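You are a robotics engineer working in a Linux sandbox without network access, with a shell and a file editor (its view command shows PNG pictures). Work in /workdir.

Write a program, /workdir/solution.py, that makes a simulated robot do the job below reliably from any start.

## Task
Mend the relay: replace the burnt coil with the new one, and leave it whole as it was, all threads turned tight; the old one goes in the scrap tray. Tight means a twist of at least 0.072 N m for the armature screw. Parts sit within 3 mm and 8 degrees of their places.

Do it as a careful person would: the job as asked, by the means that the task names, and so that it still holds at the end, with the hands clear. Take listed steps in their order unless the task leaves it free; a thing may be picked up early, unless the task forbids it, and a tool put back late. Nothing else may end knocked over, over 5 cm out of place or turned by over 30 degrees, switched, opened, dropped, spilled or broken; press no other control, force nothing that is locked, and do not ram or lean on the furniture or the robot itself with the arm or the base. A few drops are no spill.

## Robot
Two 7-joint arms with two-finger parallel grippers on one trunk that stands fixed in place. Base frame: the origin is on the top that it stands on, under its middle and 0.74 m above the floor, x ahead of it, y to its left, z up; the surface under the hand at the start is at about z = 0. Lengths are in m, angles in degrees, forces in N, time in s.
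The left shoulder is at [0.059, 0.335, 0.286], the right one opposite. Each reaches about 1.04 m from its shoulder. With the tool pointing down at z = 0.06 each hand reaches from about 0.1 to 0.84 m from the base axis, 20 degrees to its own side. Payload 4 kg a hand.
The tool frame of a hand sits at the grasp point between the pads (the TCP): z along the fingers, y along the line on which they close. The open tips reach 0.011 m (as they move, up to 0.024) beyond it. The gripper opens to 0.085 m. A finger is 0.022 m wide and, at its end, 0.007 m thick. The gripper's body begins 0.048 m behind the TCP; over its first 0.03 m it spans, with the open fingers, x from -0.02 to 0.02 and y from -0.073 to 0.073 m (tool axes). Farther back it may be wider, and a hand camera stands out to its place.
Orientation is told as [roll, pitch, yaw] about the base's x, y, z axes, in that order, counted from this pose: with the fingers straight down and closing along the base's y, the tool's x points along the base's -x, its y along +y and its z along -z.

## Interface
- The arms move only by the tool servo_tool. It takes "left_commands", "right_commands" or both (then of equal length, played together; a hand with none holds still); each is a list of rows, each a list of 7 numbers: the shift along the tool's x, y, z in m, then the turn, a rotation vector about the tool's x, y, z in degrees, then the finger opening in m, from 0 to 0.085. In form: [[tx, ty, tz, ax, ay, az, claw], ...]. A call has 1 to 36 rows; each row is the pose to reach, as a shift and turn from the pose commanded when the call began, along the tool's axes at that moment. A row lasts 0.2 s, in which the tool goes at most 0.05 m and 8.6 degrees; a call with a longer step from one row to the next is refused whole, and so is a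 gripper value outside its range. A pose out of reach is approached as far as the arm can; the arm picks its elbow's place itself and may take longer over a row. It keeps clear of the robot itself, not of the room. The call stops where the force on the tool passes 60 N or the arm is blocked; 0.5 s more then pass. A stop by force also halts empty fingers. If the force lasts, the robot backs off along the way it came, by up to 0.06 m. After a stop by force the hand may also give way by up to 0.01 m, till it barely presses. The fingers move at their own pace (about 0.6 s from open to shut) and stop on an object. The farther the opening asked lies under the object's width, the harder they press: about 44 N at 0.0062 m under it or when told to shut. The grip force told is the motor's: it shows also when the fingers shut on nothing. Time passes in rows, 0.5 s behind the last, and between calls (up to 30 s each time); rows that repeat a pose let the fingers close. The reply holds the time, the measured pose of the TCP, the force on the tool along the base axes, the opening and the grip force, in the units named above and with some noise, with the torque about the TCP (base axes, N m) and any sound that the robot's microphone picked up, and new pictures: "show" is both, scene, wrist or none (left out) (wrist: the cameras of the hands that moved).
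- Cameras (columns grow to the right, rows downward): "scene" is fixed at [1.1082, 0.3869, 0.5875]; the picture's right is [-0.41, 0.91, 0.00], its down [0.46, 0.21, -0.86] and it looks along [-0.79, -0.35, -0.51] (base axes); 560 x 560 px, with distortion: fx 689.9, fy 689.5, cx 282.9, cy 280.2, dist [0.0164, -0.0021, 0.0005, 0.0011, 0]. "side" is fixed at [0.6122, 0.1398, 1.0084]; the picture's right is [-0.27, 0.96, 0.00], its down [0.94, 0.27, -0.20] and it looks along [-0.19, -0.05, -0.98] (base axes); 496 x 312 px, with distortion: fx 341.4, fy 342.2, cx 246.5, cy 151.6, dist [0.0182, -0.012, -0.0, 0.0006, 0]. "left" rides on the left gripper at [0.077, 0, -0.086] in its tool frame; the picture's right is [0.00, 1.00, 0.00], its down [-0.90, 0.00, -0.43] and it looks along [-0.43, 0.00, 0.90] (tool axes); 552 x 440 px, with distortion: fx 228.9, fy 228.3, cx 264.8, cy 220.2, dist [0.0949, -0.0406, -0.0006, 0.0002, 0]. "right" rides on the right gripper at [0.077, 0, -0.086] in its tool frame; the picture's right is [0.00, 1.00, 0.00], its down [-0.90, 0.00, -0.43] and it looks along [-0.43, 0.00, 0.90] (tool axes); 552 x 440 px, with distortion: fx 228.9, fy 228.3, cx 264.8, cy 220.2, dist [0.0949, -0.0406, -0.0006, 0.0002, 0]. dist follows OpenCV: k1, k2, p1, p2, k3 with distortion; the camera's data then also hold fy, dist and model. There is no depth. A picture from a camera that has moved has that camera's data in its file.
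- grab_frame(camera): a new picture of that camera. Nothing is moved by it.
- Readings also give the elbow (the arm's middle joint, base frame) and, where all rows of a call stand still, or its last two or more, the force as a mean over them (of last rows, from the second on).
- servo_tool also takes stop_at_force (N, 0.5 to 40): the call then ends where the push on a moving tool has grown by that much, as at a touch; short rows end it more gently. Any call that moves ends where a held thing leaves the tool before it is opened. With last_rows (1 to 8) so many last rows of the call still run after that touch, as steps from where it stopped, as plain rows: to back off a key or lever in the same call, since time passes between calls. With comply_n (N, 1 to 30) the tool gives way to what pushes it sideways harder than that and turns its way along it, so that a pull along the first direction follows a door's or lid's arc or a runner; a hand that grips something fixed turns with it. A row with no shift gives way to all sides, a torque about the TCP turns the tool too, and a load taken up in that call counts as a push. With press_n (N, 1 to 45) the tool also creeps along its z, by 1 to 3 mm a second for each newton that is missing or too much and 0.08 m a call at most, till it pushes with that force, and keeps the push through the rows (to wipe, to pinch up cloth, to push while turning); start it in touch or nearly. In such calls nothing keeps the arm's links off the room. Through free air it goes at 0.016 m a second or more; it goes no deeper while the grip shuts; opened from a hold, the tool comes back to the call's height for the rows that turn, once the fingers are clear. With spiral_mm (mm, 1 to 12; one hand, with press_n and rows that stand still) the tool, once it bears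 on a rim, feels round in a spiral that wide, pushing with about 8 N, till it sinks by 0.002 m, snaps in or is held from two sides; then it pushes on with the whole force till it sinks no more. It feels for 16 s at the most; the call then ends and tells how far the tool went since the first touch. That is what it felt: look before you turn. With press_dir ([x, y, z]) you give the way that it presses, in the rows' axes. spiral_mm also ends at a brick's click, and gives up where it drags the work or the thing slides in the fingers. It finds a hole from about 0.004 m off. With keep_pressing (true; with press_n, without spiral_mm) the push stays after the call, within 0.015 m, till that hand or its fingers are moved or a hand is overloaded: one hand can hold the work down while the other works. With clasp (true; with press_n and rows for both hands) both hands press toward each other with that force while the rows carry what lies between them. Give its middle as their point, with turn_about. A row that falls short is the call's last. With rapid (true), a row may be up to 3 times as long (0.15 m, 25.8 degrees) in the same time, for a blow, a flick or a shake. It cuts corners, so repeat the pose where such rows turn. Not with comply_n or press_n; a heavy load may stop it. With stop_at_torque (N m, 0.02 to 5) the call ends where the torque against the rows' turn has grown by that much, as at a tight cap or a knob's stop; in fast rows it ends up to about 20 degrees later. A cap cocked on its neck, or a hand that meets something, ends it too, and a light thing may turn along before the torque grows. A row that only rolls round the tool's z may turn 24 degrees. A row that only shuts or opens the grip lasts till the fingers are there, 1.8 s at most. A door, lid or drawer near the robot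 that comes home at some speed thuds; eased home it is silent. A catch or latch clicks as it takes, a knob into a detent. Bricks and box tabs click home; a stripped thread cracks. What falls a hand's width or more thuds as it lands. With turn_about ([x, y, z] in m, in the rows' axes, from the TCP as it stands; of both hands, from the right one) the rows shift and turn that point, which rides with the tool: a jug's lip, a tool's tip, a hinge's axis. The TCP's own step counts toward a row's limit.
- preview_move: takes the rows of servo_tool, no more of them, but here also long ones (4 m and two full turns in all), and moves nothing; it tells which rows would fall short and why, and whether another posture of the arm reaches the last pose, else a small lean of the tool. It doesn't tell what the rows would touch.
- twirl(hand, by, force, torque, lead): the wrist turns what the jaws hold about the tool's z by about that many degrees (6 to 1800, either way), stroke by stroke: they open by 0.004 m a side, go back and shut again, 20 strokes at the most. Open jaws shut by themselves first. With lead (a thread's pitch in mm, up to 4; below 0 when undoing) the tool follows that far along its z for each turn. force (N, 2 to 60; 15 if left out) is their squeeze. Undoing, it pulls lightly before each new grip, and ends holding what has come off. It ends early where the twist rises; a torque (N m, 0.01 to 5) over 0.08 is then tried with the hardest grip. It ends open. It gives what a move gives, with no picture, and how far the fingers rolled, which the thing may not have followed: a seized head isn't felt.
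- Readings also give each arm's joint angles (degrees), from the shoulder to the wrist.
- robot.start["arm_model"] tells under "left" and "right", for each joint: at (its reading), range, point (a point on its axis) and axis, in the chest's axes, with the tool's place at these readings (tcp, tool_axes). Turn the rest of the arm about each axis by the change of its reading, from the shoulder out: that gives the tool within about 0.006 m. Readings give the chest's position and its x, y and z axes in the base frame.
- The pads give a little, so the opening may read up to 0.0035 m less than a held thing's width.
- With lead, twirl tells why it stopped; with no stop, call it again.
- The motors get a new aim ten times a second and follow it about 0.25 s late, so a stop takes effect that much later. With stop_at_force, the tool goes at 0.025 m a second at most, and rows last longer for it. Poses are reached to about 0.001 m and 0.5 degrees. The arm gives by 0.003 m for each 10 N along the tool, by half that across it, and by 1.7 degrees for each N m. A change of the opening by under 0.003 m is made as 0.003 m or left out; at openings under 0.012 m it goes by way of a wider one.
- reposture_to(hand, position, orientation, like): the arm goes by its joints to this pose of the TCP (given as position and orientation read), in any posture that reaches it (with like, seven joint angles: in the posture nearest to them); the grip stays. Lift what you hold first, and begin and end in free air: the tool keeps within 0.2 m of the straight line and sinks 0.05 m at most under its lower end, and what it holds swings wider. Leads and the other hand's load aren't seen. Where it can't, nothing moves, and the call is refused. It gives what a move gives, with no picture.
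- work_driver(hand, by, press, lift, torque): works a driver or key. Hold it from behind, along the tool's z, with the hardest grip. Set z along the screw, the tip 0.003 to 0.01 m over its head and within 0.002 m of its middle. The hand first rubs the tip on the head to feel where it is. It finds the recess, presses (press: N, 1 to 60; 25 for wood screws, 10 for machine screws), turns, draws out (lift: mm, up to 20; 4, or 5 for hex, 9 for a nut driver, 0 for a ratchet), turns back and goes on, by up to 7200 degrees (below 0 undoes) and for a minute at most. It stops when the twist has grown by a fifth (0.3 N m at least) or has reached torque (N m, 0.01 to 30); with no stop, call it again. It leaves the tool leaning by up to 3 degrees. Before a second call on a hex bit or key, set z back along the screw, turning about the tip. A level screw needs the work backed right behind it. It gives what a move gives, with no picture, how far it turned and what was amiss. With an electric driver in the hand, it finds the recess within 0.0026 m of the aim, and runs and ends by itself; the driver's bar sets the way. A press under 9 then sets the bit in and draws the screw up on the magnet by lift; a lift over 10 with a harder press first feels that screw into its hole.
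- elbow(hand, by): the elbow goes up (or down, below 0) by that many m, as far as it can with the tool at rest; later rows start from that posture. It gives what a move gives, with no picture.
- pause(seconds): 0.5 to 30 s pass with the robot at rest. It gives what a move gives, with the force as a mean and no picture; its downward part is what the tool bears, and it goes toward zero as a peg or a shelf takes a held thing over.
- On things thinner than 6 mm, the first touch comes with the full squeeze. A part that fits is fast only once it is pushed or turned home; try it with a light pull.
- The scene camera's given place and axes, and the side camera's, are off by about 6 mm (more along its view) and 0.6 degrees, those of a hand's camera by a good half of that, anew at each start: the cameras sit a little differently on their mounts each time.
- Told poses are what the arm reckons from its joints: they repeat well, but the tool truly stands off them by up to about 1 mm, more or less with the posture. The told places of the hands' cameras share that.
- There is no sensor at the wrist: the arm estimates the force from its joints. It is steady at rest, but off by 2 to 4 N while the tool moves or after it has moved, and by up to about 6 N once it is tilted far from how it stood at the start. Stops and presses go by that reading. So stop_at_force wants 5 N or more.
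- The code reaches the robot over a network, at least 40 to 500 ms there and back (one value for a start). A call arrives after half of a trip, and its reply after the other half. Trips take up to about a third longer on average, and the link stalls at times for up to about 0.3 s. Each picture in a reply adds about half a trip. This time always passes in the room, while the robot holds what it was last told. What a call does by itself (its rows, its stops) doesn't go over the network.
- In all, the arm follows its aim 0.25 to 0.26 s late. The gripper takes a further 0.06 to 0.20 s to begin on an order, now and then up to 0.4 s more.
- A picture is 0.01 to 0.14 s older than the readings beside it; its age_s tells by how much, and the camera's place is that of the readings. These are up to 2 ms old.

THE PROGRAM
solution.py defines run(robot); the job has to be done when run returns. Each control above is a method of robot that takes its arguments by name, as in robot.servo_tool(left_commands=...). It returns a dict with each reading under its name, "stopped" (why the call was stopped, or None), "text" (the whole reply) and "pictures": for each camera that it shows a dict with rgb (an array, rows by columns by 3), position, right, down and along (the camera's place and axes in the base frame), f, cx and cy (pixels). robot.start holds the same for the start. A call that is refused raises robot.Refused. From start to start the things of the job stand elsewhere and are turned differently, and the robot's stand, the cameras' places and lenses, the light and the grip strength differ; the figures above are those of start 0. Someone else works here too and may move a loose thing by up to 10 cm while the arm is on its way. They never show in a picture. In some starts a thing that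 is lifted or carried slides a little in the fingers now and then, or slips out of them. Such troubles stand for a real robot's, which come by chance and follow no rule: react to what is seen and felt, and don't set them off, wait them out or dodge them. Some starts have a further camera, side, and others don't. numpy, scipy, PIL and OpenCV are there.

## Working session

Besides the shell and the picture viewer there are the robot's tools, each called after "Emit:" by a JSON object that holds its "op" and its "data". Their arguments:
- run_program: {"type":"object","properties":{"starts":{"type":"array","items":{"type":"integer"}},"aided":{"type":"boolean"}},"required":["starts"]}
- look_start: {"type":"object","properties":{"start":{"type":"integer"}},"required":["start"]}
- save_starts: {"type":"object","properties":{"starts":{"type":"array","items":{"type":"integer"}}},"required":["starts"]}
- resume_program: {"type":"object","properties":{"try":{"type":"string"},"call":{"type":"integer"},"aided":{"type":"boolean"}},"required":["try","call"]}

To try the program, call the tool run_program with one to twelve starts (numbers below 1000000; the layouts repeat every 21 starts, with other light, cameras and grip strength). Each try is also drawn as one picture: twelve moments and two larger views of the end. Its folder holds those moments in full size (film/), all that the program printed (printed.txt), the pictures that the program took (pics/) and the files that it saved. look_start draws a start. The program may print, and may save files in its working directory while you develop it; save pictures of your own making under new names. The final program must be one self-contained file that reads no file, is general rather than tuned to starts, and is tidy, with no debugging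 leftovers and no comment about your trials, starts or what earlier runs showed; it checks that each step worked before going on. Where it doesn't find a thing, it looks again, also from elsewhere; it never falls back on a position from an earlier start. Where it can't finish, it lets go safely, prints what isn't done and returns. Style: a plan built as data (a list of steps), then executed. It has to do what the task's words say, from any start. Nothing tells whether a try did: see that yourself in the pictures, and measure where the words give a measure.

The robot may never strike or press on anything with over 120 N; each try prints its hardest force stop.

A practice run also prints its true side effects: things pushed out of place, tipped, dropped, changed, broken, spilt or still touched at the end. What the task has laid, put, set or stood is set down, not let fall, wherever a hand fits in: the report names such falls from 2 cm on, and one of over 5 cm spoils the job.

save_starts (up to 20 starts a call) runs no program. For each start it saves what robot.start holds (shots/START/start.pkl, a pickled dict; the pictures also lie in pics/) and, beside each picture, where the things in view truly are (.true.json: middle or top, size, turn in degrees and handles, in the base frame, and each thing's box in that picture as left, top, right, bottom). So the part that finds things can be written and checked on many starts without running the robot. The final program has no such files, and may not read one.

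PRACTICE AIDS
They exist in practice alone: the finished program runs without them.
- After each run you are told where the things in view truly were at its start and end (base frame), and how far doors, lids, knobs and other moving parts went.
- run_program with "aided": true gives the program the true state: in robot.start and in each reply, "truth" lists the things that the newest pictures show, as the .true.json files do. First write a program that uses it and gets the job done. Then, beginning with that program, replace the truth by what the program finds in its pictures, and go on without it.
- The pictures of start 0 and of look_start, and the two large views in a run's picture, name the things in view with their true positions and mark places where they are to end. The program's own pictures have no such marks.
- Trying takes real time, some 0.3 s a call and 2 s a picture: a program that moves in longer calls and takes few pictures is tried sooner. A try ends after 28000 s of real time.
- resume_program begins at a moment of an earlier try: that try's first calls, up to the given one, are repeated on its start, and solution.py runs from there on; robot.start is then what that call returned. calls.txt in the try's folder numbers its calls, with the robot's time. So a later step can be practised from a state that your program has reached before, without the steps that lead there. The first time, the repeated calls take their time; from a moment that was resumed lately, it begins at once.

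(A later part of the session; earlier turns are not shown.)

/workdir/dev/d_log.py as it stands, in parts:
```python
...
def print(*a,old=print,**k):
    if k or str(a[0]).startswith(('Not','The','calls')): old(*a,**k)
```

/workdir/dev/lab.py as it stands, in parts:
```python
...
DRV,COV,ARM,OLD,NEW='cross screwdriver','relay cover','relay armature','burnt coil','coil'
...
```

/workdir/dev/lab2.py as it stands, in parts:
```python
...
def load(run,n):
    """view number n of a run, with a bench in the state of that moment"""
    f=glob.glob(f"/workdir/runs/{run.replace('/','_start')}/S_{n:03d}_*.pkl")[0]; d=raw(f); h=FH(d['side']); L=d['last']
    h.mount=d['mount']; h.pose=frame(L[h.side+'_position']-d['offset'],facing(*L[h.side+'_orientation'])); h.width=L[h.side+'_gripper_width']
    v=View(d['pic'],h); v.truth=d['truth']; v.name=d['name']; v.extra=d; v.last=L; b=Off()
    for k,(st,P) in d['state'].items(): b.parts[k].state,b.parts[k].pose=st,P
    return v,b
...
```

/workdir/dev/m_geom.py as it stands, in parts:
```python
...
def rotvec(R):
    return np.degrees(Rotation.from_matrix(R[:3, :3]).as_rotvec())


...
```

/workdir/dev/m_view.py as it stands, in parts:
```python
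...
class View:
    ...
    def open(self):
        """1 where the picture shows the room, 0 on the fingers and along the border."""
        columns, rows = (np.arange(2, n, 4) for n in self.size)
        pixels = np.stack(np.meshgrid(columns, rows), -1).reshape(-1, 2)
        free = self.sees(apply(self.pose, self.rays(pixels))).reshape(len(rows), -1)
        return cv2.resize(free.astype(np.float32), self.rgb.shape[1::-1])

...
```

```bash
cd /workdir && cat dev/m_parts.py dev/m_find.py dev/d_log.py dev/x_tip.py dev/lab2.py
```

```text
# ---------------------------------------------------------------- the parts (mm)

NO_RIMS = (False, False)
PADS = [box for s in (-1, 1) for box in (Box((9.8, 9.8), sorted((s * 44.65, s * 50)), (-28.4, 8.5)),
                                         Box((-9.6, -9.6), (s * 42, s * 42), (-28.4, 8.5)),
                                         Box((-9.6, 9.8), (s * 42, s * 42), (8.5, 8.5)))]
BASE = [Box((-80, 80), (-55.1, 55.1), (6.8, 6.8), 'pale'), Box((-47, 47), (-31.2, 31.2), (6.8, 25.7), 'dark'),
        Box((-40.3, 40.3), (-24.5, 24.5), (25.7, 30.7))]
TOP = [Box((-33.9, 37), (-11.1, 11.1), (80, 80)), Box((-4.6, 20.4), (-11, 11), (80, 90), 'red')]
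INSIDE = [Round(17, (32, 74), at=(6, 0)), Box((-35, -15), (-13, 13), (30, 77)), Box((30, 37), (-10, 10), (30, 76))]
BLADE = [Round((3, 1.2), (-6, 0), 'dark', rims=(False, True)), Round(3, (-15.4, -6), 'dark', rims=NO_RIMS),
         Round(2.8, (-101, -15.4), rims=(False, True))]
HANDLE = [Round((13.3, 11), (-106, -101.5), 'red', rims=(False, True)),
          Round((12.7, 13.3), (-127, -106), 'red', rims=(True, False)),
          Round((16.5, 12.7), (-160, -127), 'dark', rims=NO_RIMS),
          Round(16.5, (-187.7, -160), 'dark', rims=(True, False)),
          Round((13, 16.5), (-202, -187.7), 'red', rims=(True, False))]
ARMATURE = [Box((-41, 29), (-11.1, 11.1), (2.9, 2.9), 'pale'), Box((-12.6, 12), (-11.2, 11.2), (2.9, 12.6), 'red'),
            Box((12, 28.9), (4.75, 9.25), (3, 3)), Box((12, 28.9), (-9.25, -4.75), (3, 3)),
            Underside((-41, 29), (-11.1, 11.1), (0, 0), 'steel'), Underside((-34, -32), (-1, 1), (0, 0), 'dark')]
SCREW = [Round(2, (0, 9), rims=(True, False)), Round(3.9, (9, 11.8)), Round((3.9, 2.6), (11.8, 13), rims=NO_RIMS)]
STRIP = [Box((-41, 29), (-11, 11), (0, 2))]
COVER = [Box((-43.7, 43.7), (-27.5, 27.5), (0, 70.5), 'clear')]
TABS = [Box((-14, 14), (-14, 14), (0, 7))]
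TRAY = [box for s in (-1, 1) for box in (Box((-65.5, 65.5), sorted((s * 46, s * 50.8)), (0, 29.2), 'red'),
                                         Box(sorted((s * 60.7, s * 65.5)), (-50.8, 50.8), (0, 29.2), 'red'))]

SEATS = {'cover': shift(z=0.025), 'armature': shift(0.008, 0, 0.077),
         'burnt coil': shift(0.006, 0, 0.032), 'new coil': shift(0.006, 0, 0.032)}


def coil_shape(colour):
    return [Box((-17.8, 17.8), (-17.8, 17.8), (7.8, 12.3), 'dark'), Round(16.2, (14, 40.2), colour),
            Round(17.8, (40.2, 41.8), 'dark'), Round(4.6, (7.78, 41.82))]


def make_parts():
    def coil(name, colour):
        return Part(name, coil_shape(colour), TABS, (colour, (0, 0, 26), 26), 90, twin=shift(z=0.054) @ turn(x=180),
                    rests=(STILL, shift(z=0.0178) @ turn(y=90), shift(z=0.0418) @ turn(y=180)))

    parts = [Part('relay', BASE + TOP, INSIDE, ('red', (8, 0, 88), 28)),
             Part('cover', COVER, period=180, faint=0.15, sure=0.5,
                  rests=(STILL, shift(z=0.0437) @ turn(y=90), shift(z=0.0275) @ turn(x=90))),
             Part('armature', ARMATURE, STRIP, ('red', (0, 0, 9), 24), sure=0.55, twin=flat(-0.012, 0, 0, 180),
                  rests=(STILL, shift(z=0.0112) @ turn(x=90), shift(z=0.0112) @ turn(x=-90),
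                         shift(z=0.0126) @ turn(x=180))),
             Part('screw', SCREW, (), ('steel', (0, 0, 8), 8), sure=0.65,
                  rests=(shift(z=0.0015) @ turn(y=74), shift(z=0.013) @ turn(y=180))),
             coil('burnt coil', 'brown'),
             coil('new coil', 'yellow'),
             Part('driver', BLADE + HANDLE, (), ('red', (0, 0, -114), 26),
                  rests=(shift(z=0.0115) @ turn(y=93.3) @ shift(z=0.102),)),
             Part('tray', TRAY, (), ('red', (0, 0, 15), 115), 180)]
    return {part.name: part for part in parts}


# ---------------------------------------------------------------- finding things

def best_of(fits):
    return max(fits, key=lambda fit: fit[0], default=(0, None))


def about(part, pose, change, axes=np.eye(3)):
    """The pose after a change that is given in these axes, about the part's middle."""
    pivot = frame(apply(pose, part.middle), axes)
    return pivot @ change @ inv(pivot) @ pose


def lean_of(pose):
    """The rotation vector that brings the pose's most upright axis to plumb."""
    axis = pose[:3, abs(pose[2, :3]).argmax()]
    return np.degrees(np.cross(axis * np.sign(axis[2]), (0, 0, 1)))


def pixel_size(view, point):
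    return max(apply(inv(view.pose), point)[2], 0.05) / view.focal[0]


def ranked(part, view, poses, span, others=(), axes=np.eye(3)[:2]):
    """Each pose, shifted by up to span to where it looks most like the part, with that likeness; best first."""
    found = []
    for pose in poses:
        shifts = grid(span, 2.5 * pixel_size(view, apply(pose, part.middle)), axes)
        scores = view.likeness(part, pose, shifts, others)
        found.append((scores.max(), frame(shifts[scores.argmax()]) @ pose))
    return sorted(found, key=lambda item: -item[0])


def refine(part, view, pose, freedom, others=(), axes=np.eye(3)):
    """The pose fitted to the edges, free by so much along and about the axes, and its likeness."""
    def place(x):
        return about(part, pose, nudge(x), axes)

    pose = place(fit_edges([(view, part.solids, place, [(part.unseen, pose), *others])], freedom, faint=max(part.faint, 0.3)))
    return view.likeness(part, pose, others=others)[0], pose


def turn_step(part, view, point):
    return min(15.0, math.degrees(5 * pixel_size(view, point) / norm(part.high - part.low) * 2))


def guesses(part, rest, view, top, near, radius):
    """Poses in this rest, turned every way, that put the part's mark on a patch of its colour.

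    The clear cover is tried all over the bare table, and the armature's blank underside on all that is grey.
    """
    blank = isinstance(part.solids[-1], Underside) and rest[2, 2] < -0.9
    mark = apply(rest, part.middle if part.clear or blank else part.mark)
    if part.clear or blank:
        tint, step, around = ('steel', 0.018, 0) if blank else ('green', 0.06, 0.03)
        points = vec(*near[:2], top + mark[2] * (1 + blank)) + grid(min(radius, 0.36), step)
        points = points[view.sees(points)]
        points = points[view.tints[tint][view.cells(points, grid(around, 0.03))].mean(0) > 0.4]
        points[:, 2] = top + mark[2]
    else:
        found = [(view.on_level([pixel], top + mark[2])[0], area) for pixel, area in view.blobs(part.colour)]
        points = [p for p, area in found if 0.3 < math.sqrt(area) * pixel_size(view, p) / part.patch < 1.7]
    period = part.period if abs(rest[2, 2]) > 0.99 or part.clear else 360
    return [flat(*point, yaw) @ frame(-mark) @ rest for point in points if norm(point[:2] - near[:2]) < radius
            for yaw in np.arange(0, period, turn_step(part, view, point))]


def calibrate(hand, relay, views):
    """Find how the hand's camera sits on its mount from views of the relay; gives the relay's pose too."""
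    pose, rows = relay.pose.copy(), []
    seen = np.concatenate([ranked(relay, view, [pose], 0.024)[0][1][:2, 3] for view in views])
    for R in (view.pose[:3, :3] for view in views):
        rows.append(np.c_[np.eye(2), np.outer(R[:2, 2], R[2, :2] / R[2, 2]) - R[:2, :2]])
    pose[0, 3], pose[1, 3], right, lower = np.linalg.lstsq(np.vstack(rows), seen, rcond=None)[0]
    hand.mount = hand.mount @ shift(right, lower)

    def through(view, x):
        return view.pose @ inv(nudge(x[6:])) @ inv(view.pose)

    for reaches, pads in (((7, 6, 5, 4, 3), []), ((4, 3, 2, 2), []), ((3, 3, 2, 1.5, 1.5), views[::2])):
        sightings = [(v, relay.solids, lambda x, v=v: through(v, x) @ pose @ nudge(x), [(relay.unseen, pose)])
                     for v in views]
        sightings += [(v, PADS, lambda x, v=v: through(v, x) @ v.tool, None) for v in pads]
        x = fit_edges(sightings, [0.005, 0.005, 0.0015, 0, 0, 2] + [0.004] * 3 + [0.5] * 3, reaches)
        pose, hand.mount = pose @ nudge(x), hand.mount @ nudge(x[6:])
    return min(view.likeness(relay, pose)[0] for view in views), pose


def in_fingers(part, view, held):
    """The part's pose in the tool's frame, changed only if it has clearly slid or pivoted between the pads."""
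    axes = view.tool[:3, :3]
    step = turn_step(part, view, view.tool[:3, 3])
    poses = [view.tool @ turn(y=a) @ held for a in np.arange(-round(35 / step), round(35 / step) + 1) * step]
    starts = [view.tool @ held] + [pose for _, pose in ranked(part, view, poses, 0.014, axes=axes.T[::2])[:3]]
    fits = [refine(part, view, pose, (0.003, 0.0005, 0.003, 0.5, 4, 0.5), axes=axes) for pose in starts]
    score, pose = best_of(fits)
    if score > max(view.likeness(part, starts[0])[0] + 0.13, part.sure):
        return inv(view.tool) @ pose
    return held


def pinched(part, held, round_side):
    """The part's pose in the tool's frame once the pads have centred and squared it."""
    normal = held[1, :3] * ((1, 1, 0) if round_side else abs(held[1, :3]) == abs(held[1, :3]).max())
    R = rot(*np.degrees(np.cross(held[:3, :3] @ normal / norm(normal), (0, 1, 0)))) @ held[:3, :3]
    return frame(apply(held, part.middle) * (1, 0, 1) - R @ part.middle, R)


def driver_in_hand(tip):
    """The pose in the tool's frame of a driver that is held from behind and has its tip here."""
    return frame(tip, rot(*np.degrees([-tip[1], tip[0], 0]) / tip[2]) @ rot(0, 0, -90))


def locate_tip(sightings, tip):
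    """How surely and where a driver's tip shows, from pairs of a view and the pose of the hand that holds it."""
    shaft, end = (BLADE[:2] + [Round(2.8, (back, -15.4), rims=(False, True))] for back in (-55, -20))
    shifts, found = grid(0.02, 0.001, np.eye(3)), []
    shifts = shifts[(abs(shifts) < (0.0055, 0.0025, 1)).all(1)]
    for start in tip * (1, 0, 1) + grid(0.04, 0.01, np.eye(3)[:1]):
        scores = np.mean([view.likeness(Part('shaft', shaft), tool @ driver_in_hand(start), shifts @ tool[:3, :3].T)
                          for view, tool in sightings], 0)
        scores -= 0.06 * np.tanh(np.linalg.norm(start + shifts - tip, axis=1) / 0.006)
        found.append((scores.max(), start + shifts[scores.argmax()]))
    score, tip = best_of(found)
    x = fit_edges([(view, end, lambda x, tool=tool: frame(x[3:]) @ tool @ driver_in_hand(tip + x[:3]), None)
                   for view, tool in sightings], [0.002] * 3 + [0.0007] * 3, (3, 2, 1.5, 1.5))
    return score, tip + x[:3]


def tab_contrast(view, side):
    """How clearly a row of three tabs shows under the edge of a coil's foot that faces along the side's x."""
    across, height = np.meshgrid(np.linspace(-0.0095, 0.0095, 39), np.linspace(0.001, 0.005, 9))
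    points = np.stack([np.full_like(across, 0.015), across, height], -1)
    profile = sample(view.soft, view.project(apply(side, points))).mean(0)
    u = across[0] / 0.0124
    terms = np.c_[np.cos(2 * np.pi * u), np.ones_like(u), u, u * u]
    return norm(np.linalg.lstsq(terms, profile, rcond=None)[0][0])


def section(view, point, span, axes=np.eye(3)[:2]):
    """The picture as it falls on a plane through a point (a level one, unless axes are given), in steps of 0.1 mm."""
    offsets = grid(span, 0.0001, axes)
    side = round(math.sqrt(len(offsets)))
    return sample(view.soft.mean(2), view.project(point + offsets).reshape(side, side, 2))[..., 0]


def best_match(view, near, span, model, mask, axes=np.eye(3)[:2]):
    """How well a model of a section shows within span of a point, and where."""
    picture = section(view, near, span + 0.0001 * (len(model) // 2), axes)
    scores = cv2.matchTemplate(picture, np.float32(model), cv2.TM_CCOEFF_NORMED, mask=np.float32(mask))
    scores = np.nan_to_num(scores, nan=0, posinf=0)
    return scores.max(), near + grid(span, 0.0001, axes)[scores.argmax()]


def head_from_above(view, near, model):
    """How well the screw's head, of which a section is given, shows on the level of a point near it, and where."""
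    disc = np.linalg.norm(grid(0.0045, 0.0001), axis=1).reshape(model.shape) < 0.0045
    return best_match(view, near, 0.006, model, disc)


def hole_from_above(view, near):
    """How well an empty hole shows in a bright plate on the level of a point near it, and where."""
    radius = np.linalg.norm(grid(0.0055, 0.0001), axis=1).reshape(111, 111)
    return best_match(view, near, 0.002, ramp(radius, 0.0017, 0.003), radius < 0.0055)


def upright_axes(view, point):
    """The axes of the upright plane through a point that faces the camera."""
    across = np.cross((0, 0, 1), point - view.pose[:3, 3])
    return np.array([across / norm(across), (0, 0, 1)])


def head_from_side(view, near):
    """How well the dark flank of an upright screw's head shows near a point, and where the head's top is."""
    way = view.pose[:3, 3] - near
    slope = way[2] / norm(way[:2])
    u, v = np.meshgrid(*[np.linspace(-8, 8, 161)] * 2)
    drop = -v - slope * np.sqrt(np.maximum(3.8 ** 2 - u * u, 0))
    flank = np.float32((abs(u) < 3.8) & (drop > 0.7) & (drop < 4))
    blurred = cv2.GaussianBlur(flank, None, 8)
    mask = (blurred > 0.01) & (np.hypot(u, v / slope) > 2.8) & ((abs(u) > 2.6) | (drop < 3.5))
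    return best_match(view, near, 0.005, -blurred, mask, upright_axes(view, near))


# ---- development only: logging against the truth
import pickle, traceback
np.set_printoptions(precision=2,suppress=True,linewidth=220)
class D: calls=0; t=0; truth={}; fresh=set(); n=0; tag=''; f=open('log.txt','w'); job=None; rest={}; last=''; leaning=False
TN={'screw':'armature screw','cover':'relay cover','armature':'relay armature','burnt coil':'burnt coil','new coil':'coil','driver':'cross screwdriver','tray':'scrap tray'}
def log(*a): print(f'[{D.calls} t{D.t:.0f}]',*a,file=D.f,flush=True)
def note(rep):
    t=rep.get('truth') or []
    if isinstance(t,dict): t=t['things']
    for x in t:
        if 'centre' not in x: continue
        n=x['name']; D.truth[n]=x; c=vec(*x['centre'])
        h=next((h for h in((D.job.left,D.job.right) if D.job else()) if h.part and TN[h.part.name]==n),None)
        if h:
            o=apply(inv(h.pose),c); old=D.rest.get((n,h.side)); D.rest.pop(n,None)
            if old is None or np.abs(o-old).max()>.0026:
                log('INHAND' if old is None else 'SLIDE',n,h.side,o*1e3,'belief',apply(h.held,h.part.middle)*1e3,'yaw',x['yaw'],'tilt',x['tilt'],'z',c[2]); D.rest[n,h.side]=o
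        else:
            D.rest.pop((n,'left'),None); D.rest.pop((n,'right'),None); old=D.rest.get(n)
            if n=='armature screw':
                if abs(x['tilt']-D.leaning)>12: log('SCREW',x['centre'],'tilt',x['tilt']); D.leaning=x['tilt']
            elif old is None or np.abs(c-old).max()>.004:
                log('AT' if old is None else 'MOVED',n,x['centre'],'yaw',x['yaw'],'tilt',x['tilt'])
                D.rest[n]=c
def err(part,pose):
    t=D.truth.get(TN.get(part.name))
    if t is None or pose is None: return ''
    lying=pose@inv(part.rests[0])
    return f"err {(apply(pose,part.middle)-t['centre'])*1e3} yaw {wrap(heading(lying)-t['yaw'],min(part.period,180)):.1f} tilt {math.degrees(math.acos(np.clip(lying[2,2],-1,1))):.0f}/{t['tilt']}"
def patch(cls,name):
    def deco(f):
        old=getattr(cls,name); setattr(cls,name,lambda s,*a,**k:f(old,s,*a,**k))
    return deco
D.states=open('states.pkl','wb')
def snapshot(j):
    return dict(parts={k:(p.state,p.pose) for k,p in j.parts.items()},job={k:v for k,v in vars(j).items() if isinstance(v,(int,float,np.ndarray,type(None),np.floating))},
        hands={h.side:dict({k:v for k,v in vars(h).items() if k not in('link','arm','view')},part=h.part and h.part.name) for h in(j.left,j.right)},index=D.index)
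D.index=0
@patch(Link,'call')
def _(old,s,name,**k):
    if D.job: pickle.dump((D.calls,snapshot(D.job)),D.states); D.states.flush()
    try: rep=old(s,name,**k)
    except s.robot.Refused as e:
        log('REFUSED',name,str(e)[:200]); raise
    D.calls+=1; D.t=rep['time_s']; note(rep)
    odd=[l for l in rep['text'].split('\n') if l.strip() and not l.startswith(('left_','right_','chest','time_s','stopped in','picture','truth')) and not any(w in l for w in('joints allow','hardest press','stops so far'))]
    if odd and name!='reposture_to' or any('heard' in l for l in odd): log('TEXT',[l[:160] for l in odd])
    if 'stop_at_torque' in k and rep['stopped']: log('STOPPED torque',rep['stopped'][:20],rep['left_wrist_torque'],rep['left_joint angles'][6])
    elif rep['stopped'] and not('stop_at_force' in k and 'as much as was asked' in rep['stopped']): log('STOPPED',rep['stopped'][:170])
    return rep
@patch(View,'__init__')
def _(old,s,pic,hand):
    old(s,pic,hand); D.n+=1; pic=dict(pic); pic['rgb']=cv2.imencode('.png',pic['rgb'])[1]
    name=[f.name for f in traceback.extract_stack() if f.name not in('_','<lambda>','look','__init__','<genexpr>')][-1]; s.name=D.last=f'{D.n:03d}_{name}'
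    state={p.name:(p.state,p.pose) for p in D.job.parts.values()}
    pickle.dump(dict(pic=pic,side=hand.side,last={k:v for k,v in hand.link.readings.items() if k not in('pictures','text','truth')},truth=dict(D.truth),mount=hand.mount,offset=hand.offset,state=state,held=hand.held,part=hand.part and hand.part.name),open(f'S_{s.name}.pkl','wb'))
@patch(Job,'__init__')
def _(old,s,robot): old(s,robot); D.job=s; note(robot.start); pickle.dump({k:robot.start[k] for k in('arm_model','chest position')},open('model.pkl','wb'))
@patch(Bench,'match')
def _(old,s,part,view,pose):
    r=old(s,part,view,pose); log(' match',part.name,part.state,view.name,f'{r[0]:.2f} d',(apply(r[1],part.middle)-apply(pose,part.middle))*1e3,err(part,r[1])); return r
@patch(Bench,'search')
def _(old,s,part,view,*a):
    r=old(s,part,view,*a); log(' search',part.name,view.name,f'{r[0]:.2f}',None if r[1] is None else apply(r[1],part.middle)*1e3,err(part,r[1])); return r
@patch(Bench,'measure')
def _(old,s,h):
    r=old(s,h); log(' measure',h.side,s.relay.pose[:3,3]*1e3,f'{heading(s.relay.pose):.2f}','offset',h.offset*1e3); return r
@patch(Bench,'spot')
def _(old,s,h,o,t):
    r=old(s,h,o,t); log(' spot',h.part.name,r[:3,3]*1e3,round(heading(r))); return r
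@patch(Bench,'review_hold')
def _(old,s,h):
    b=h.held; old(s,h)
    if h.part is s.driver: log(' hold',D.last,f'{h.view.likeness(h.part,h.pose@h.held)[0]:.2f}',err(h.part,h.pose@h.held))
    if h.held is not b: log(' REVIEW',h.part.name,D.last,(apply(h.held,h.part.middle)-apply(b,h.part.middle))*1e3,rotvec(h.held@inv(b)),err(h.part,h.pose@h.held))
@patch(Hand,'touch_down')
def _(old,s,g):
    r=old(s,g); log(' lower',s.part and s.part.name,f'{r*1e3:.1f}',s.pose[:2,3]*1e3,'q',np.round(s.read('joint angles')),s.part and err(s.part,s.pose@s.held)); return r
def _head(view,near,model,old=head_from_above):
    r=old(view,near,model); t=D.truth.get('armature screw'); hole=apply(D.job.seat(D.job.armature),STANDING_HEAD)
    log(' head',view.name,f'{r[0]:.2f} off',(r[1]-near)[:2]*1e3,'to hole',(r[1]-hole)*1e3,*(('true',(t['centre']-hole)[:2]*1e3,t['foot_top_z'],t['tilt']) if t else())); return r
head_from_above=_head
def _hole(view,near,old=hole_from_above):
    r=old(view,near); log(' hole',view.name,f'{r[0]:.2f}',(r[1]-near)[:2]*1e3); return r
hole_from_above=_hole
def _side(view,near,old=head_from_side):
    r=old(view,near); t=D.truth.get('armature screw')
    log(' side',view.name,f'{r[0]:.2f} h {(r[1][2]-D.job.top)*1e3:.1f} u {(r[1]-near)@upright_axes(view,near)[0]*1e3:.1f}',*(('true',t['foot_top_z'][1],t['tilt']) if t else())); return r
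head_from_side=_side
@patch(Job,'seen_too_high')
def _(old,s,p):
    r=old(s,p); log(' seen high',D.last,r*1e3,s.too_high(p)*1e3,err(s.left.part,p)); return r
@patch(Hand,'press')
def _(old,s,f,**k):
    r=old(s,f,**k); log(' press',f,k,s.pose[:3,3]*1e3,s.read('wrist_force')); return r
@patch(Hand,'close')
def _(old,s,w):
    r=old(s,w); log(' close',s.side,r,s.width,s.read('wrist_force'),s.read('orientation'),'q',np.round(s.read('joint angles'))); return r
@patch(Job,'stroke')
def _(old,s,sense,force):
    S='armature screw'; a=D.truth.get(S,{}).get('yaw',0); r=old(s,sense,force); t=D.truth.get(S)
    log(' stroke',sense,force,f'head {s.head*1e3:.1f}',r,*(('d',(-sense*(t['yaw']-a))%360,'top',t['foot_top_z'][1]) if t else())); return r
def _tip(sightings,tip,old=locate_tip):
    r=old(sightings,tip); t=D.truth.get(TN['driver'])
    log(' tip' if len(sightings)>1 else ' peek',sightings[-1][0].name[:3],f'{r[0]:.2f}',(r[1]-TIP)*1e3,'true',t and round((apply(inv(sightings[-1][1]),t['centre'])[2]+.1023-.168)*1e3,1)); return r
locate_tip=_tip
def _tabs(view,side,old=tab_contrast):
    r=old(view,side); t=D.truth.get('coil'); log(' tabs',view.name,f'{r:.3f}','true side',t and abs(round(wrap(heading(side)-t['yaw'],180)))); return r
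tab_contrast=_tabs
def _cal(*a,old=calibrate):
    r=old(*a); log(' calibrate',f'{r[0]:.2f}'); return r
calibrate=_cal
def _step(text,f):
    def g(job,*a):
        log('==',text)
        try: return f(job,*a)
        except Exception as e:
            log('TROUBLE',type(e).__name__,e,[f'{x.name}:{x.lineno}' for x in traceback.extract_tb(e.__traceback__) if x.name not in('_','<lambda>','g')]); raise
    return g
_w={}
for _s in PLAN:
    if _s[1] not in _w: _w[_s[1]]=_step(_s[1].__name__,_s[1])
PLAN=[(s[0],_w[s[1]],*s[2:]) for s in PLAN]
Job.undo_screw=_w[Job.undo_screw]; Job.recover=_step('recover',Job.recover)
def run(robot,old=run):
    old(robot); log('END',{n:(t['centre'],t['yaw'],t['tilt']) for n,t in D.truth.items()}); print('calls',D.calls,'time',D.t)
def print(*a,old=print,**k):
    if k or str(a[0]).startswith(('Not','The','calls')): old(*a,**k)

def once(job):
    if not getattr(job,'tipped',False):
        job.tipped=True; job.tip_armature()
def go(job):
    global MOST_SETBACKS
    MOST_SETBACKS=4
    job.driver_out=False
    PLAN[:]=[('tip',_step('tip',once))]+[s for s in PLAN if s[0] in ('put the armature on','take the hands clear')]; carry_on(job,0)
import os; os.environ['MODS']='geom hand shape view parts find bench job'
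from lab import *
TN={'screw':'armature screw','cover':COV,'armature':ARM,'burnt coil':OLD,'new coil':NEW,'driver':DRV,'tray':'scrap tray'}
class Off(Job):
    def __init__(s):
        s.parts=make_parts(); s.relay,s.cover,s.armature,s.screw,s.burnt,s.coil,s.driver,s.tray=s.parts.values(); s.overviews=[]
def load(run,n):
    """view number n of a run, with a bench in the state of that moment"""
    f=glob.glob(f"/workdir/runs/{run.replace('/','_start')}/S_{n:03d}_*.pkl")[0]; d=raw(f); h=FH(d['side']); L=d['last']
    h.mount=d['mount']; h.pose=frame(L[h.side+'_position']-d['offset'],facing(*L[h.side+'_orientation'])); h.width=L[h.side+'_gripper_width']
    v=View(d['pic'],h); v.truth=d['truth']; v.name=d['name']; v.extra=d; v.last=L; b=Off()
    for k,(st,P) in d['state'].items(): b.parts[k].state,b.parts[k].pose=st,P
    return v,b
def err(part,pose,v):
    t=v.truth.get(TN.get(part.name))
    if t is None or pose is None: return ''
    lying=pose@inv(part.rests[0])
    return f"err {((apply(pose,part.middle)-t['centre'])*1e3).round(1)} yaw {wrap(heading(lying)-t['yaw'],min(part.period,180)):.1f} tilt {math.degrees(math.acos(np.clip(lying[2,2],-1,1))):.0f}/{t['tilt']}"
```

```bash
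cd /workdir && W=200 ./lg 049/73 150 330 | cut -c1-220; ls runs/049_start73 | head -80; cat dev/lab.py; cat crop.py
```

```text
[151 t1821] lower armature 0.0 [479.7 263.] q [15. 40. 8. 111. -10. 30. -90.] err [-0.36 0.22 -1.22] yaw 0.2 tilt 0/0
[152 t1823] AT relay armature [0.48, 0.269, 0.007] yaw 90.0 tilt 0
[154 t1826] match armature parked 038_release 0.81 d [0.69 -0.23 0.] err [0.34 -0.01 -1.14] yaw -0.6 tilt 0/0
[158 t1832] match armature parked 039_pick 0.78 d [0.49 -0.29 0.] err [0.14 -0.07 -1.14] yaw -0.2 tilt 0/0
[159 t1837] match armature parked 040_pick 0.83 d [0.49 -0.32 0.] err [0.14 -0.11 -1.14] yaw -0.6 tilt 0/0
[163 t1846] match armature parked 041_pick 0.81 d [0.43 -0.16 0.] err [0.08 0.06 -1.14] yaw -0.6 tilt 0/0
[165 t1850] close left True 0.022 [0.4, -0.1, 1.4] [-0.1, 0.2, -89.4] q [10. 40. 2. 110. -2. 30. -98.]
[165 t1850] hole 041_pick 0.89 [1.1 0.1]
[166 t1853] INHAND relay armature left [6.03 0.41 18.32] belief [6.15 0. 19.26] yaw 91.0 tilt 0 z 0.019
[173 t1871] lower armature -0.1 [507.8 69.5] q [62. 52. 59. 90. -48. 67. -172.] err [-0.38 -0.45 -1.35] yaw 0.2 tilt 0/0
[174 t1873] AT relay armature [0.502, 0.07, 0.084] yaw 179.0 tilt 0
[176 t1876] match armature fitted 043_release 0.77 d [0.15 -0.11 0.] err [-0.21 -0.31 -1.24] yaw 0.1 tilt 0/0
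[176 t1876] hole 043_release 0.95 [-0.2 0.5]
[179 t1890] match screw lost 044_find 0.75 d [0.26 0.25 0.] err [-1.99 1.24 -4.25] yaw -87.3 tilt 0/180
[179 t1890] match screw lost 044_find 0.78 d [0.27 0.03 0.] err [-0.28 0.74 -1.04] yaw 78.0 tilt 106/180
[179 t1890] search screw 044_find 0.78 [498.72 218.74 5.96] err [-0.28 0.74 -1.04] yaw 78.0 tilt 106/180
[183 t1900] match screw lost 045_find 0.80 d [0.43 -0.59 0.] err [0.16 0.15 -1.04] yaw 78.0 tilt 106/180
[187 t1908] match screw loose 046_lay_screw 0.72 d [-0.72 -0.59 0.] err [-3.88 -1.23 -4.25] yaw -72.9 tilt 0/180
[187 t1908] match screw loose 046_lay_screw 0.79 d [-0.83 0.13 0.] err [-1.35 -1.25 -1.04] yaw -42.0 tilt 106/180
[187 t1908] search screw 046_lay_screw 0.79 [497.65 216.75 5.96] err [-1.35 -1.25 -1.04] yaw -42.0 tilt 106/180
[191 t1916] match screw loose 047_pick 0.77 d [1.35 0.66 0.] err [0. -0.59 -1.04] yaw -42.0 tilt 106/180
[192 t1921] match screw loose 048_pick 0.78 d [-0.58 -0.95 0.] err [-0.58 -1.53 -1.04] yaw -42.0 tilt 106/180
[197 t1931] close left True 0.0087 [-0.7, -0.7, 0.3] [-0.1, 0.2, -179.9] q [15. 42. 1. 104. -0. 34. -14.]
[198 t1933] INHAND armature screw left [-5.56 -0.08 17.78] belief [-6.74 0. 18.52] yaw -108.0 tilt 179 z 0.019
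[200 t1939] TROUBLE Retry the left hand fell short of its goal ['fit_armature:1783', 'replace_screw:1707', 'lay_screw:1698', 'move:258']
[200 t1939] == recover
[200 t1939] spot screw [439.64 179.82 12.46] -90
[207 t1956] lower screw 0.2 [439.7 186.3] q [38. 40. 24. 115. -30. 31. -81.] err [-0.5 -1.31 -0.87] yaw -71.3 tilt 106/178
[210 t1961] match screw parked 049_release 0.80 d [0.21 0.37 0.] err [-0.28 0.06 -1.04] yaw -70.3 tilt 106/180
[210 t1961] == fit_armature
[214 t1972] match screw parked 050_lay_screw 0.78 d [0.02 0. 0.] err [-3.75 1.72 -4.25] yaw -11.0 tilt 0/180
[214 t1972] match screw parked 050_lay_screw 0.83 d [0.02 0.01 0.] err [-1. -0.44 -1.04] yaw 20.0 tilt 106/180
[214 t1972] search screw 050_lay_screw 0.83 [439. 179.56 5.96] err [-1. -0.44 -1.04] yaw 20.0 tilt 106/180
[218 t1980] match screw loose 051_pick 0.79 d [-0.13 0.45 0.] err [-1.14 0.01 -1.04] yaw 20.0 tilt 106/180
[219 t1985] match screw loose 052_pick 0.83 d [-0.99 -0.25 0.] err [-2.12 -0.24 -1.04] yaw 20.0 tilt 106/180
[225 t1996] close left True 0.0087 [0.0, -1.7, -0.3] [0.1, -0.2, -179.9] q [21. 39. 0. 113. -1. 28. -21.]
[226 t1999] INHAND armature screw left [-3.34 0.16 18.21] belief [-5.66 0. 18.26] yaw -20.0 tilt 180 z 0.018
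[228 t2005] SCREW [0.437, 0.197, 0.004] tilt 74
[233 t2016] match screw lost 053_find 0.77 d [-0.01 0.02 0.] err [-0.52 0.21 -1.25] yaw -45.0 tilt 0/74
[233 t2016] match screw lost 053_find 0.71 d [-0.1 0.14 0.] err [-0.69 -3.14 1.96] yaw 30.0 tilt 106/74
[233 t2016] search screw 053_find 0.77 [436.48 197.21 2.75] err [-0.52 0.21 -1.25] yaw -45.0 tilt 0/74
[237 t2028] match screw lost 054_find 0.77 d [0.19 0.81 0.] err [-0.32 1.03 -1.25] yaw -44.7 tilt 0/74
[241 t2036] match screw loose 055_lay_screw 0.80 d [-0.02 0.12 0.] err [-1.73 0.41 -1.25] yaw -45.2 tilt 0/74
[241 t2036] match screw loose 055_lay_screw 0.71 d [-0.06 0. 0.] err [-0.79 -4.12 1.96] yaw 75.0 tilt 106/74
[241 t2036] search screw 055_lay_screw 0.80 [435.27 197.41 2.75] err [-1.73 0.41 -1.25] yaw -45.2 tilt 0/74
[245 t2047] match screw loose 056_pick 0.78 d [1.9 -0.6 0.] err [0.17 -0.19 -1.25] yaw -45.0 tilt 0/74
[246 t2052] match screw loose 057_pick 0.77 d [0.06 0.77 0.] err [0.23 0.58 -1.25] yaw -45.4 tilt 0/74
[250 t2060] close left True 0.0087 [0.3, -0.2, 0.2] [0.1, -0.1, 89.9] q [20. 39. -1. 115. 2. 27. 68.]
[251 t2062] INHAND armature screw left [-10.76 -0.22 21.12] belief [-10.94 0. 21.77] yaw 135.0 tilt 74 z 0.016
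[252 t2065] TROUBLE Retry a pose is out of the left hand's reach ['fit_armature:1783', 'replace_screw:1714', 'go:289', 'travel:264']
[252 t2065] == recover
[252 t2065] spot screw [439.64 186.07 0.71] -90
[255 t2076] lower screw 0.4 [439.8 168.2] q [22. 39. -2. 113. 2. 28. 65.] err [-0.22 0.18 -1.15] yaw -46.1 tilt 0/74
[258 t2081] match screw parked 058_release 0.75 d [0.86 -0.71 0.] err [0.64 -0.53 -1.5] yaw -46.0 tilt 0/74
[259 t2083] END {'coil': ([0.506, 0.069, 0.053], -1.0, 0), 'relay armature': ([0.502, 0.067, 0.085], 175.0, 11), 'armature screw': ([0.44, 0.179, 0.004], 136.0, 74), 'relay cover': ([0.628, 0.259, 0.0
S_001_restore.pkl
S_002_restore.pkl
S_003_restore.pkl
S_004_pick.pkl
S_005_pick.pkl
S_006_pick.pkl
S_007_review_hold.pkl
S_008_review_hold.pkl
S_009_review_hold.pkl
S_010_release.pkl
S_011_pick.pkl
S_012_pick.pkl
S_013_pick.pkl
S_014_find.pkl
S_015_find.pkl
S_016_pick.pkl
S_017_pick.pkl
S_018_find.pkl
S_019_find.pkl
S_020_pick.pkl
S_021_pick.pkl
S_022_pick.pkl
S_023_review_hold.pkl
S_024_review_hold.pkl
S_025_review_hold.pkl
S_026_release.pkl
S_027_pick.pkl
S_028_pick.pkl
S_029_pick.pkl
S_030_find.pkl
S_031_find.pkl
S_032_pick.pkl
S_033_pick.pkl
S_034_pick.pkl
S_035_review_hold.pkl
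S_036_review_hold.pkl
S_037_review_hold.pkl
S_038_release.pkl
S_039_pick.pkl
S_040_pick.pkl
S_041_pick.pkl
S_042_review_hold.pkl
S_043_release.pkl
S_044_find.pkl
S_045_find.pkl
S_046_lay_screw.pkl
S_047_pick.pkl
S_048_pick.pkl
S_049_release.pkl
S_050_lay_screw.pkl
S_051_pick.pkl
S_052_pick.pkl
S_053_find.pkl
S_054_find.pkl
S_055_lay_screw.pkl
S_056_pick.pkl
S_057_pick.pkl
S_058_release.pkl
calls.txt
film
film.png
log.txt
model.pkl
pics
printed.txt
solution.py
states.pkl
import sys,glob,pickle,time,os
sys.path.insert(0,'/workdir/dev')
from data import *
for m in os.environ.get('MODS','geom shape view parts find').split():
    exec(compile(open(f'/workdir/dev/m_{m}.py').read(),f'/workdir/dev/m_{m}.py','exec'))
np.set_printoptions(precision=2,suppress=True,linewidth=200)
NOM=frame((.077,0,-.086),Rotation.from_matrix(np.array([[0,1,0],[-.903,0,-.43],[-.43,0,.903]]).T).as_matrix())
class FH:
    def __init__(s,side): s.side=side; s.mount=NOM.copy(); s.balance=None
class Run:
    def __init__(s,name,cal=True):
        s.name=name.replace('/','_start'); s.h={k:FH(k) for k in('left','right')}; s.relay={}
        f=f'/workdir/runs/{s.name}/cal.pkl'
        if cal and os.path.exists(f):
            for k,(M,P) in pickle.load(open(f,'rb')).items(): s.h[k].mount=M; s.relay[k]=P
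    def views(s,pat): return [s.load(f) for f in files(s.name,pat)]
    def view(s,pat,i=0): return s.load(files(s.name,pat)[i])
    def load(s,f):
        d=raw(f); h=s.h[d['side']]; L=d['last']; h.pose=frame(L[h.side+'_position'],facing(*L[h.side+'_orientation'])); h.width=L[h.side+'_gripper_width']
        v=View(d['pic'],h); v.truth=d.get("truth"); v.width=h.width; v.last=L; v.name=d['name']; v.poses={k:frame(L[k+'_position'],facing(*L[k+'_orientation'])) for k in s.h}; v.extra=d; return v
def show(items,cols=3,W=560,fn='/workdir/m.png',dot=18,gamma=.75):
    ims=[];L=[]
    for v,uvs,box in items:
        if box is None:
            a=np.vstack(uvs); a=np.clip(a,0,v.size); c=(a.min(0)+a.max(0))/2; r=(a.max(0)-a.min(0)).max()/2+10
            box=[int(max(0,c[0]-r)),int(max(0,c[1]-r)),int(c[0]+r),int(c[1]+r)]
        x0,y0,x1,y1=box; im=v.rgb[y0:y1,x0:x1,::-1]; k=W/max(im.shape[:2])
        im=cv2.resize(im,None,fx=k,fy=k,interpolation=cv2.INTER_CUBIC); im=(255*(np.clip(im,0,255)/255.)**gamma).astype(np.uint8).copy()
        for uv,col in zip(uvs,[(0,255,0),(255,0,255),(255,255,0),(0,0,255)]):
            for u in uv: cv2.circle(im,(int(((u[0]-x0+.5)*k-.5)*16),int(((u[1]-y0+.5)*k-.5)*16)),dot,col,-1,cv2.LINE_AA,4)
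        ims.append(im);L.append(v.name)
    cv2.imwrite(fn,montage(ims,cols,L))
def ov(v,sol,P,sp=3,others=()): return v.project(apply(P,v.outline(sol,P,sp,others)[0]))
def tc(v,n): return vec(*v.truth[n]['centre'])
DRV,COV,ARM,OLD,NEW='cross screwdriver','relay cover','relay armature','burnt coil','coil'
R21=[f'021/{n}' for n in(0,2,4,9,11,15,16,17)]
def joint(groups,geo0,gsig,reaches=(3,2.5,2,1.5,1.5,1.5),faint=1.,gap=.003):
    """groups: list of (sig, fn(g,x)->[(view,solids,pose,others)]); returns geometry and per-group parameters"""
    names=list(geo0); g0=np.array([geo0[k] for k in names],float); g=g0.copy(); gs=np.array([gsig.get(k,gsig.get('*',1)) for k in names],float)
    X=[np.zeros(len(s)) for s,_ in groups]; ng=len(g)
    class G:
        def __init__(s,g): s.__dict__.update(zip(names,g))
    def pts(v,sol,P,eye):
        E=[s.edges(eye,gap) for s in sol]; return np.vstack([e[0] for e in E]),np.vstack([e[1] for e in E])
    for reach in reaches:
        B=[]
        for (sig,fn),x in zip(groups,X):
            sig=np.array(sig,float); K=[]; r=[]; st=[]
            for v,sol,P,oth in fn(G(g),x):
                eye=apply(inv(P),v.pose[:3,3]); p,t=pts(v,sol,P,eye); uv=v.project(apply(P,p)); a=v.project(apply(P,p+1e-3*t))-uv; l=np.linalg.norm(a,axis=1)
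                if oth is None: ok=l>.2
                else: ok=v.visible(sol,P,p,oth)&(l>.25)
                n=a[ok,::-1]*(1,-1)/l[ok,None]; K.append((ok,uv[ok],n,eye))
                if ok.any(): o,s_=v.nearest_edges(uv[ok],n,reach); r.append(o); st.append(s_)
            r=np.concatenate(r); st=np.concatenate(st); J=[]
            for i in range(ng+len(x)):
                for h in(1e-3,-1e-3):
                    gg=g.copy(); xx=x.copy()
                    if i<ng: gg[i]+=h*gs[i]
                    else: xx[i-ng]+=h*sig[i-ng]
                    d=[]
                    for (v,sol,P,oth),(ok,uv,n,eye) in zip(fn(G(gg),xx),K):
                        p=pts(v,sol,P,eye)[0]
                        if len(p)!=len(ok): d=None; break
                        d.append(((v.project(apply(P,p[ok]))-uv)*n).sum(1))
                    if d is not None: break
                J.append(np.concatenate(d)/h if d is not None else 0*r)
            B.append((r,st,np.array(J).T,sig))
        N=ng+sum(len(x) for x in X); z=np.zeros(N)
        for it in range(6):
            H=np.eye(N); b=np.zeros(N); b[:ng]=-(g-g0)/np.maximum(gs,1e-9); o=ng; res=[]
            for (r,st,J,sig),x in zip(B,X):
                ix=np.r_[:ng,o:o+len(x)]; e=r-J@z[ix]; w=np.minimum(st/faint,1)/(1+(e/(.3*reach))**2)**2; res.append((abs(e)<.8)&(st>.3*faint))
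                H[np.ix_(ix,ix)]+=J.T@(w[:,None]*J); b[ix]+=J.T@(w*r); b[o:o+len(x)]-=x/np.maximum(sig,1e-12); o+=len(x)
            z=np.linalg.solve(H,b)
        g+=z[:ng]*gs; o=ng
        for (r,st,J,sig),x in zip(B,X): x+=z[o:o+len(x)]*sig; o+=len(x)
    print('share',np.round([np.mean(a) for a in res],2)); print({k:round(float(a),2) for k,a in zip(names,g)})
    return G(g),X
# crop.py COLS HALF_MM run/start:n:thing ...   crops around a thing's true centre
from lab2 import *
items=[]
for a in sys.argv[3:]:
    r,n,w=a.split(':'); v,b=load(r,int(n)); w={'s':'armature screw','a':ARM,'d':DRV,'c':COV,'n':NEW,'o':OLD}.get(w)
    if w is None: items.append((v,[],[0,0,552,440])); continue
    c=tc(v,w); u=v.project(c); h=float(sys.argv[2])/1000/pixel_size(v,c)
    items.append((v,[],[int(max(0,u[0]-h)),int(max(0,u[1]-h)),int(u[0]+h),int(u[1]+h)]))
show(items,int(sys.argv[1]),W=int(os.environ.get('W',400)))
```

```bash
cd /workdir && cat runs/049_start73/calls.txt | sed -n '700,716p' | cut -c1-260; cat > /tmp/a.py <<'E'
from lab2 import *
f=open('/workdir/runs/049_start73/states.pkl','rb')
while True:
    try: n,st=pickle.load(f)
    except EOFError: break
    if 196<=n<=208: print(n, st['parts']['screw'][0], st['parts']['screw'][1][:3,3]*1e3, rotvec(st['parts']['screw'][1]))
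for n in (43,44,45,46,47,48,49,50):
    v,b=load('049/73',n); print(n,v.truth[ARM]['centre'],v.truth[ARM]['tilt'], v.last['left_position'], v.last['left_orientation'], v.last['left_joint angles'])
E
./py /tmp/a.py
```

```text
700 1926.0 s servo_tool
701 1927.6 s servo_tool
702 1929.2 s servo_tool
703 1930.9 s servo_tool
704 1933.1 s servo_tool
705 1937.8 s servo_tool
706 1939.2 s servo_tool
707 1943.2 s servo_tool
708 1944.8 s servo_tool
709 1946.5 s servo_tool
710 1948.1 s servo_tool
711 1949.7 s servo_tool
712 1951.2 s servo_tool
713 1955.5 s servo_tool
714 1957.1 s servo_tool
715 1958.8 s servo_tool
716 1961.0 s servo_tool
196 loose [498.42 216.47  12.46] [-46.59 173.87   0.  ]
197 held [498.42 216.47  12.46] [-46.59 173.87   0.  ]
198 held [497.83 215.91  24.76] [   2.26 -179.96   -0.15]
199 held [499.04 208.55  22.05] [-100.84  100.37   40.26]
200 held [439.64 179.82  12.46] [ 127.28 -127.28   -0.  ]
201 held [444.72 171.72  12.59] [-123.81  121.77    9.38]
202 held [440.5  180.57  38.83] [-126.79  127.59    0.18]
203 held [439.6  179.47  25.13] [-126.79  127.59    0.18]
204 held [439.7  179.37  25.23] [-126.79  127.59    0.18]
205 held [439.5  180.37  25.13] [-126.79  127.59    0.18]
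206 held [439.7  179.47  26.03] [-126.79  127.59    0.18]
207 held [439.5  179.67  12.63] [-126.79  127.59    0.18]
208 parked [439.5  179.67  12.46] [-126.79  127.59    0.18]
43 [0.502, 0.07, 0.084] 0 [0.5075, 0.0708, 0.192] [-0.1, 0.1, -0.9] [64.8, 47.0, 67.4, 83.3, -43.7, 78.6, -174.5]
44 [0.502, 0.07, 0.084] 0 [0.5299, 0.2062, 0.1404] [-0.2, -0.1, 164.3] [15.6, 33.6, 1.4, 92.7, -0.7, 53.8, 1.6]
45 [0.502, 0.07, 0.084] 0 [0.5187, 0.2024, 0.1381] [0.0, 0.2, 130.3] [14.5, 32.6, -1.2, 95.1, 0.7, 52.1, 33.8]
46 [0.502, 0.07, 0.084] 0 [0.4908, 0.2252, 0.0655] [0.1, 0.0, 164.8] [13.8, 36.6, 0.6, 105.6, -0.8, 37.8, 2.5]
47 [0.502, 0.07, 0.084] 0 [0.5038, 0.2169, 0.1644] [0.1, -0.1, -179.9] [14.4, 28.6, 0.4, 96.6, -0.4, 54.9, -13.8]
48 [0.502, 0.07, 0.084] 0 [0.5049, 0.2177, 0.0748] [-0.1, 0.1, 179.6] [14.4, 36.9, 0.4, 102.3, -0.2, 40.7, -13.6]
49 [0.502, 0.067, 0.085] 11 [0.4399, 0.1863, 0.1144] [-0.1, 0.0, -91.7] [42.9, 30.0, 31.5, 111.1, -21.8, 45.0, -87.5]
50 [0.502, 0.067, 0.085] 11 [0.4334, 0.1879, 0.0649] [-0.1, 0.3, 157.9] [21.0, 32.9, 0.4, 114.5, -0.3, 32.3, 1.7]
```

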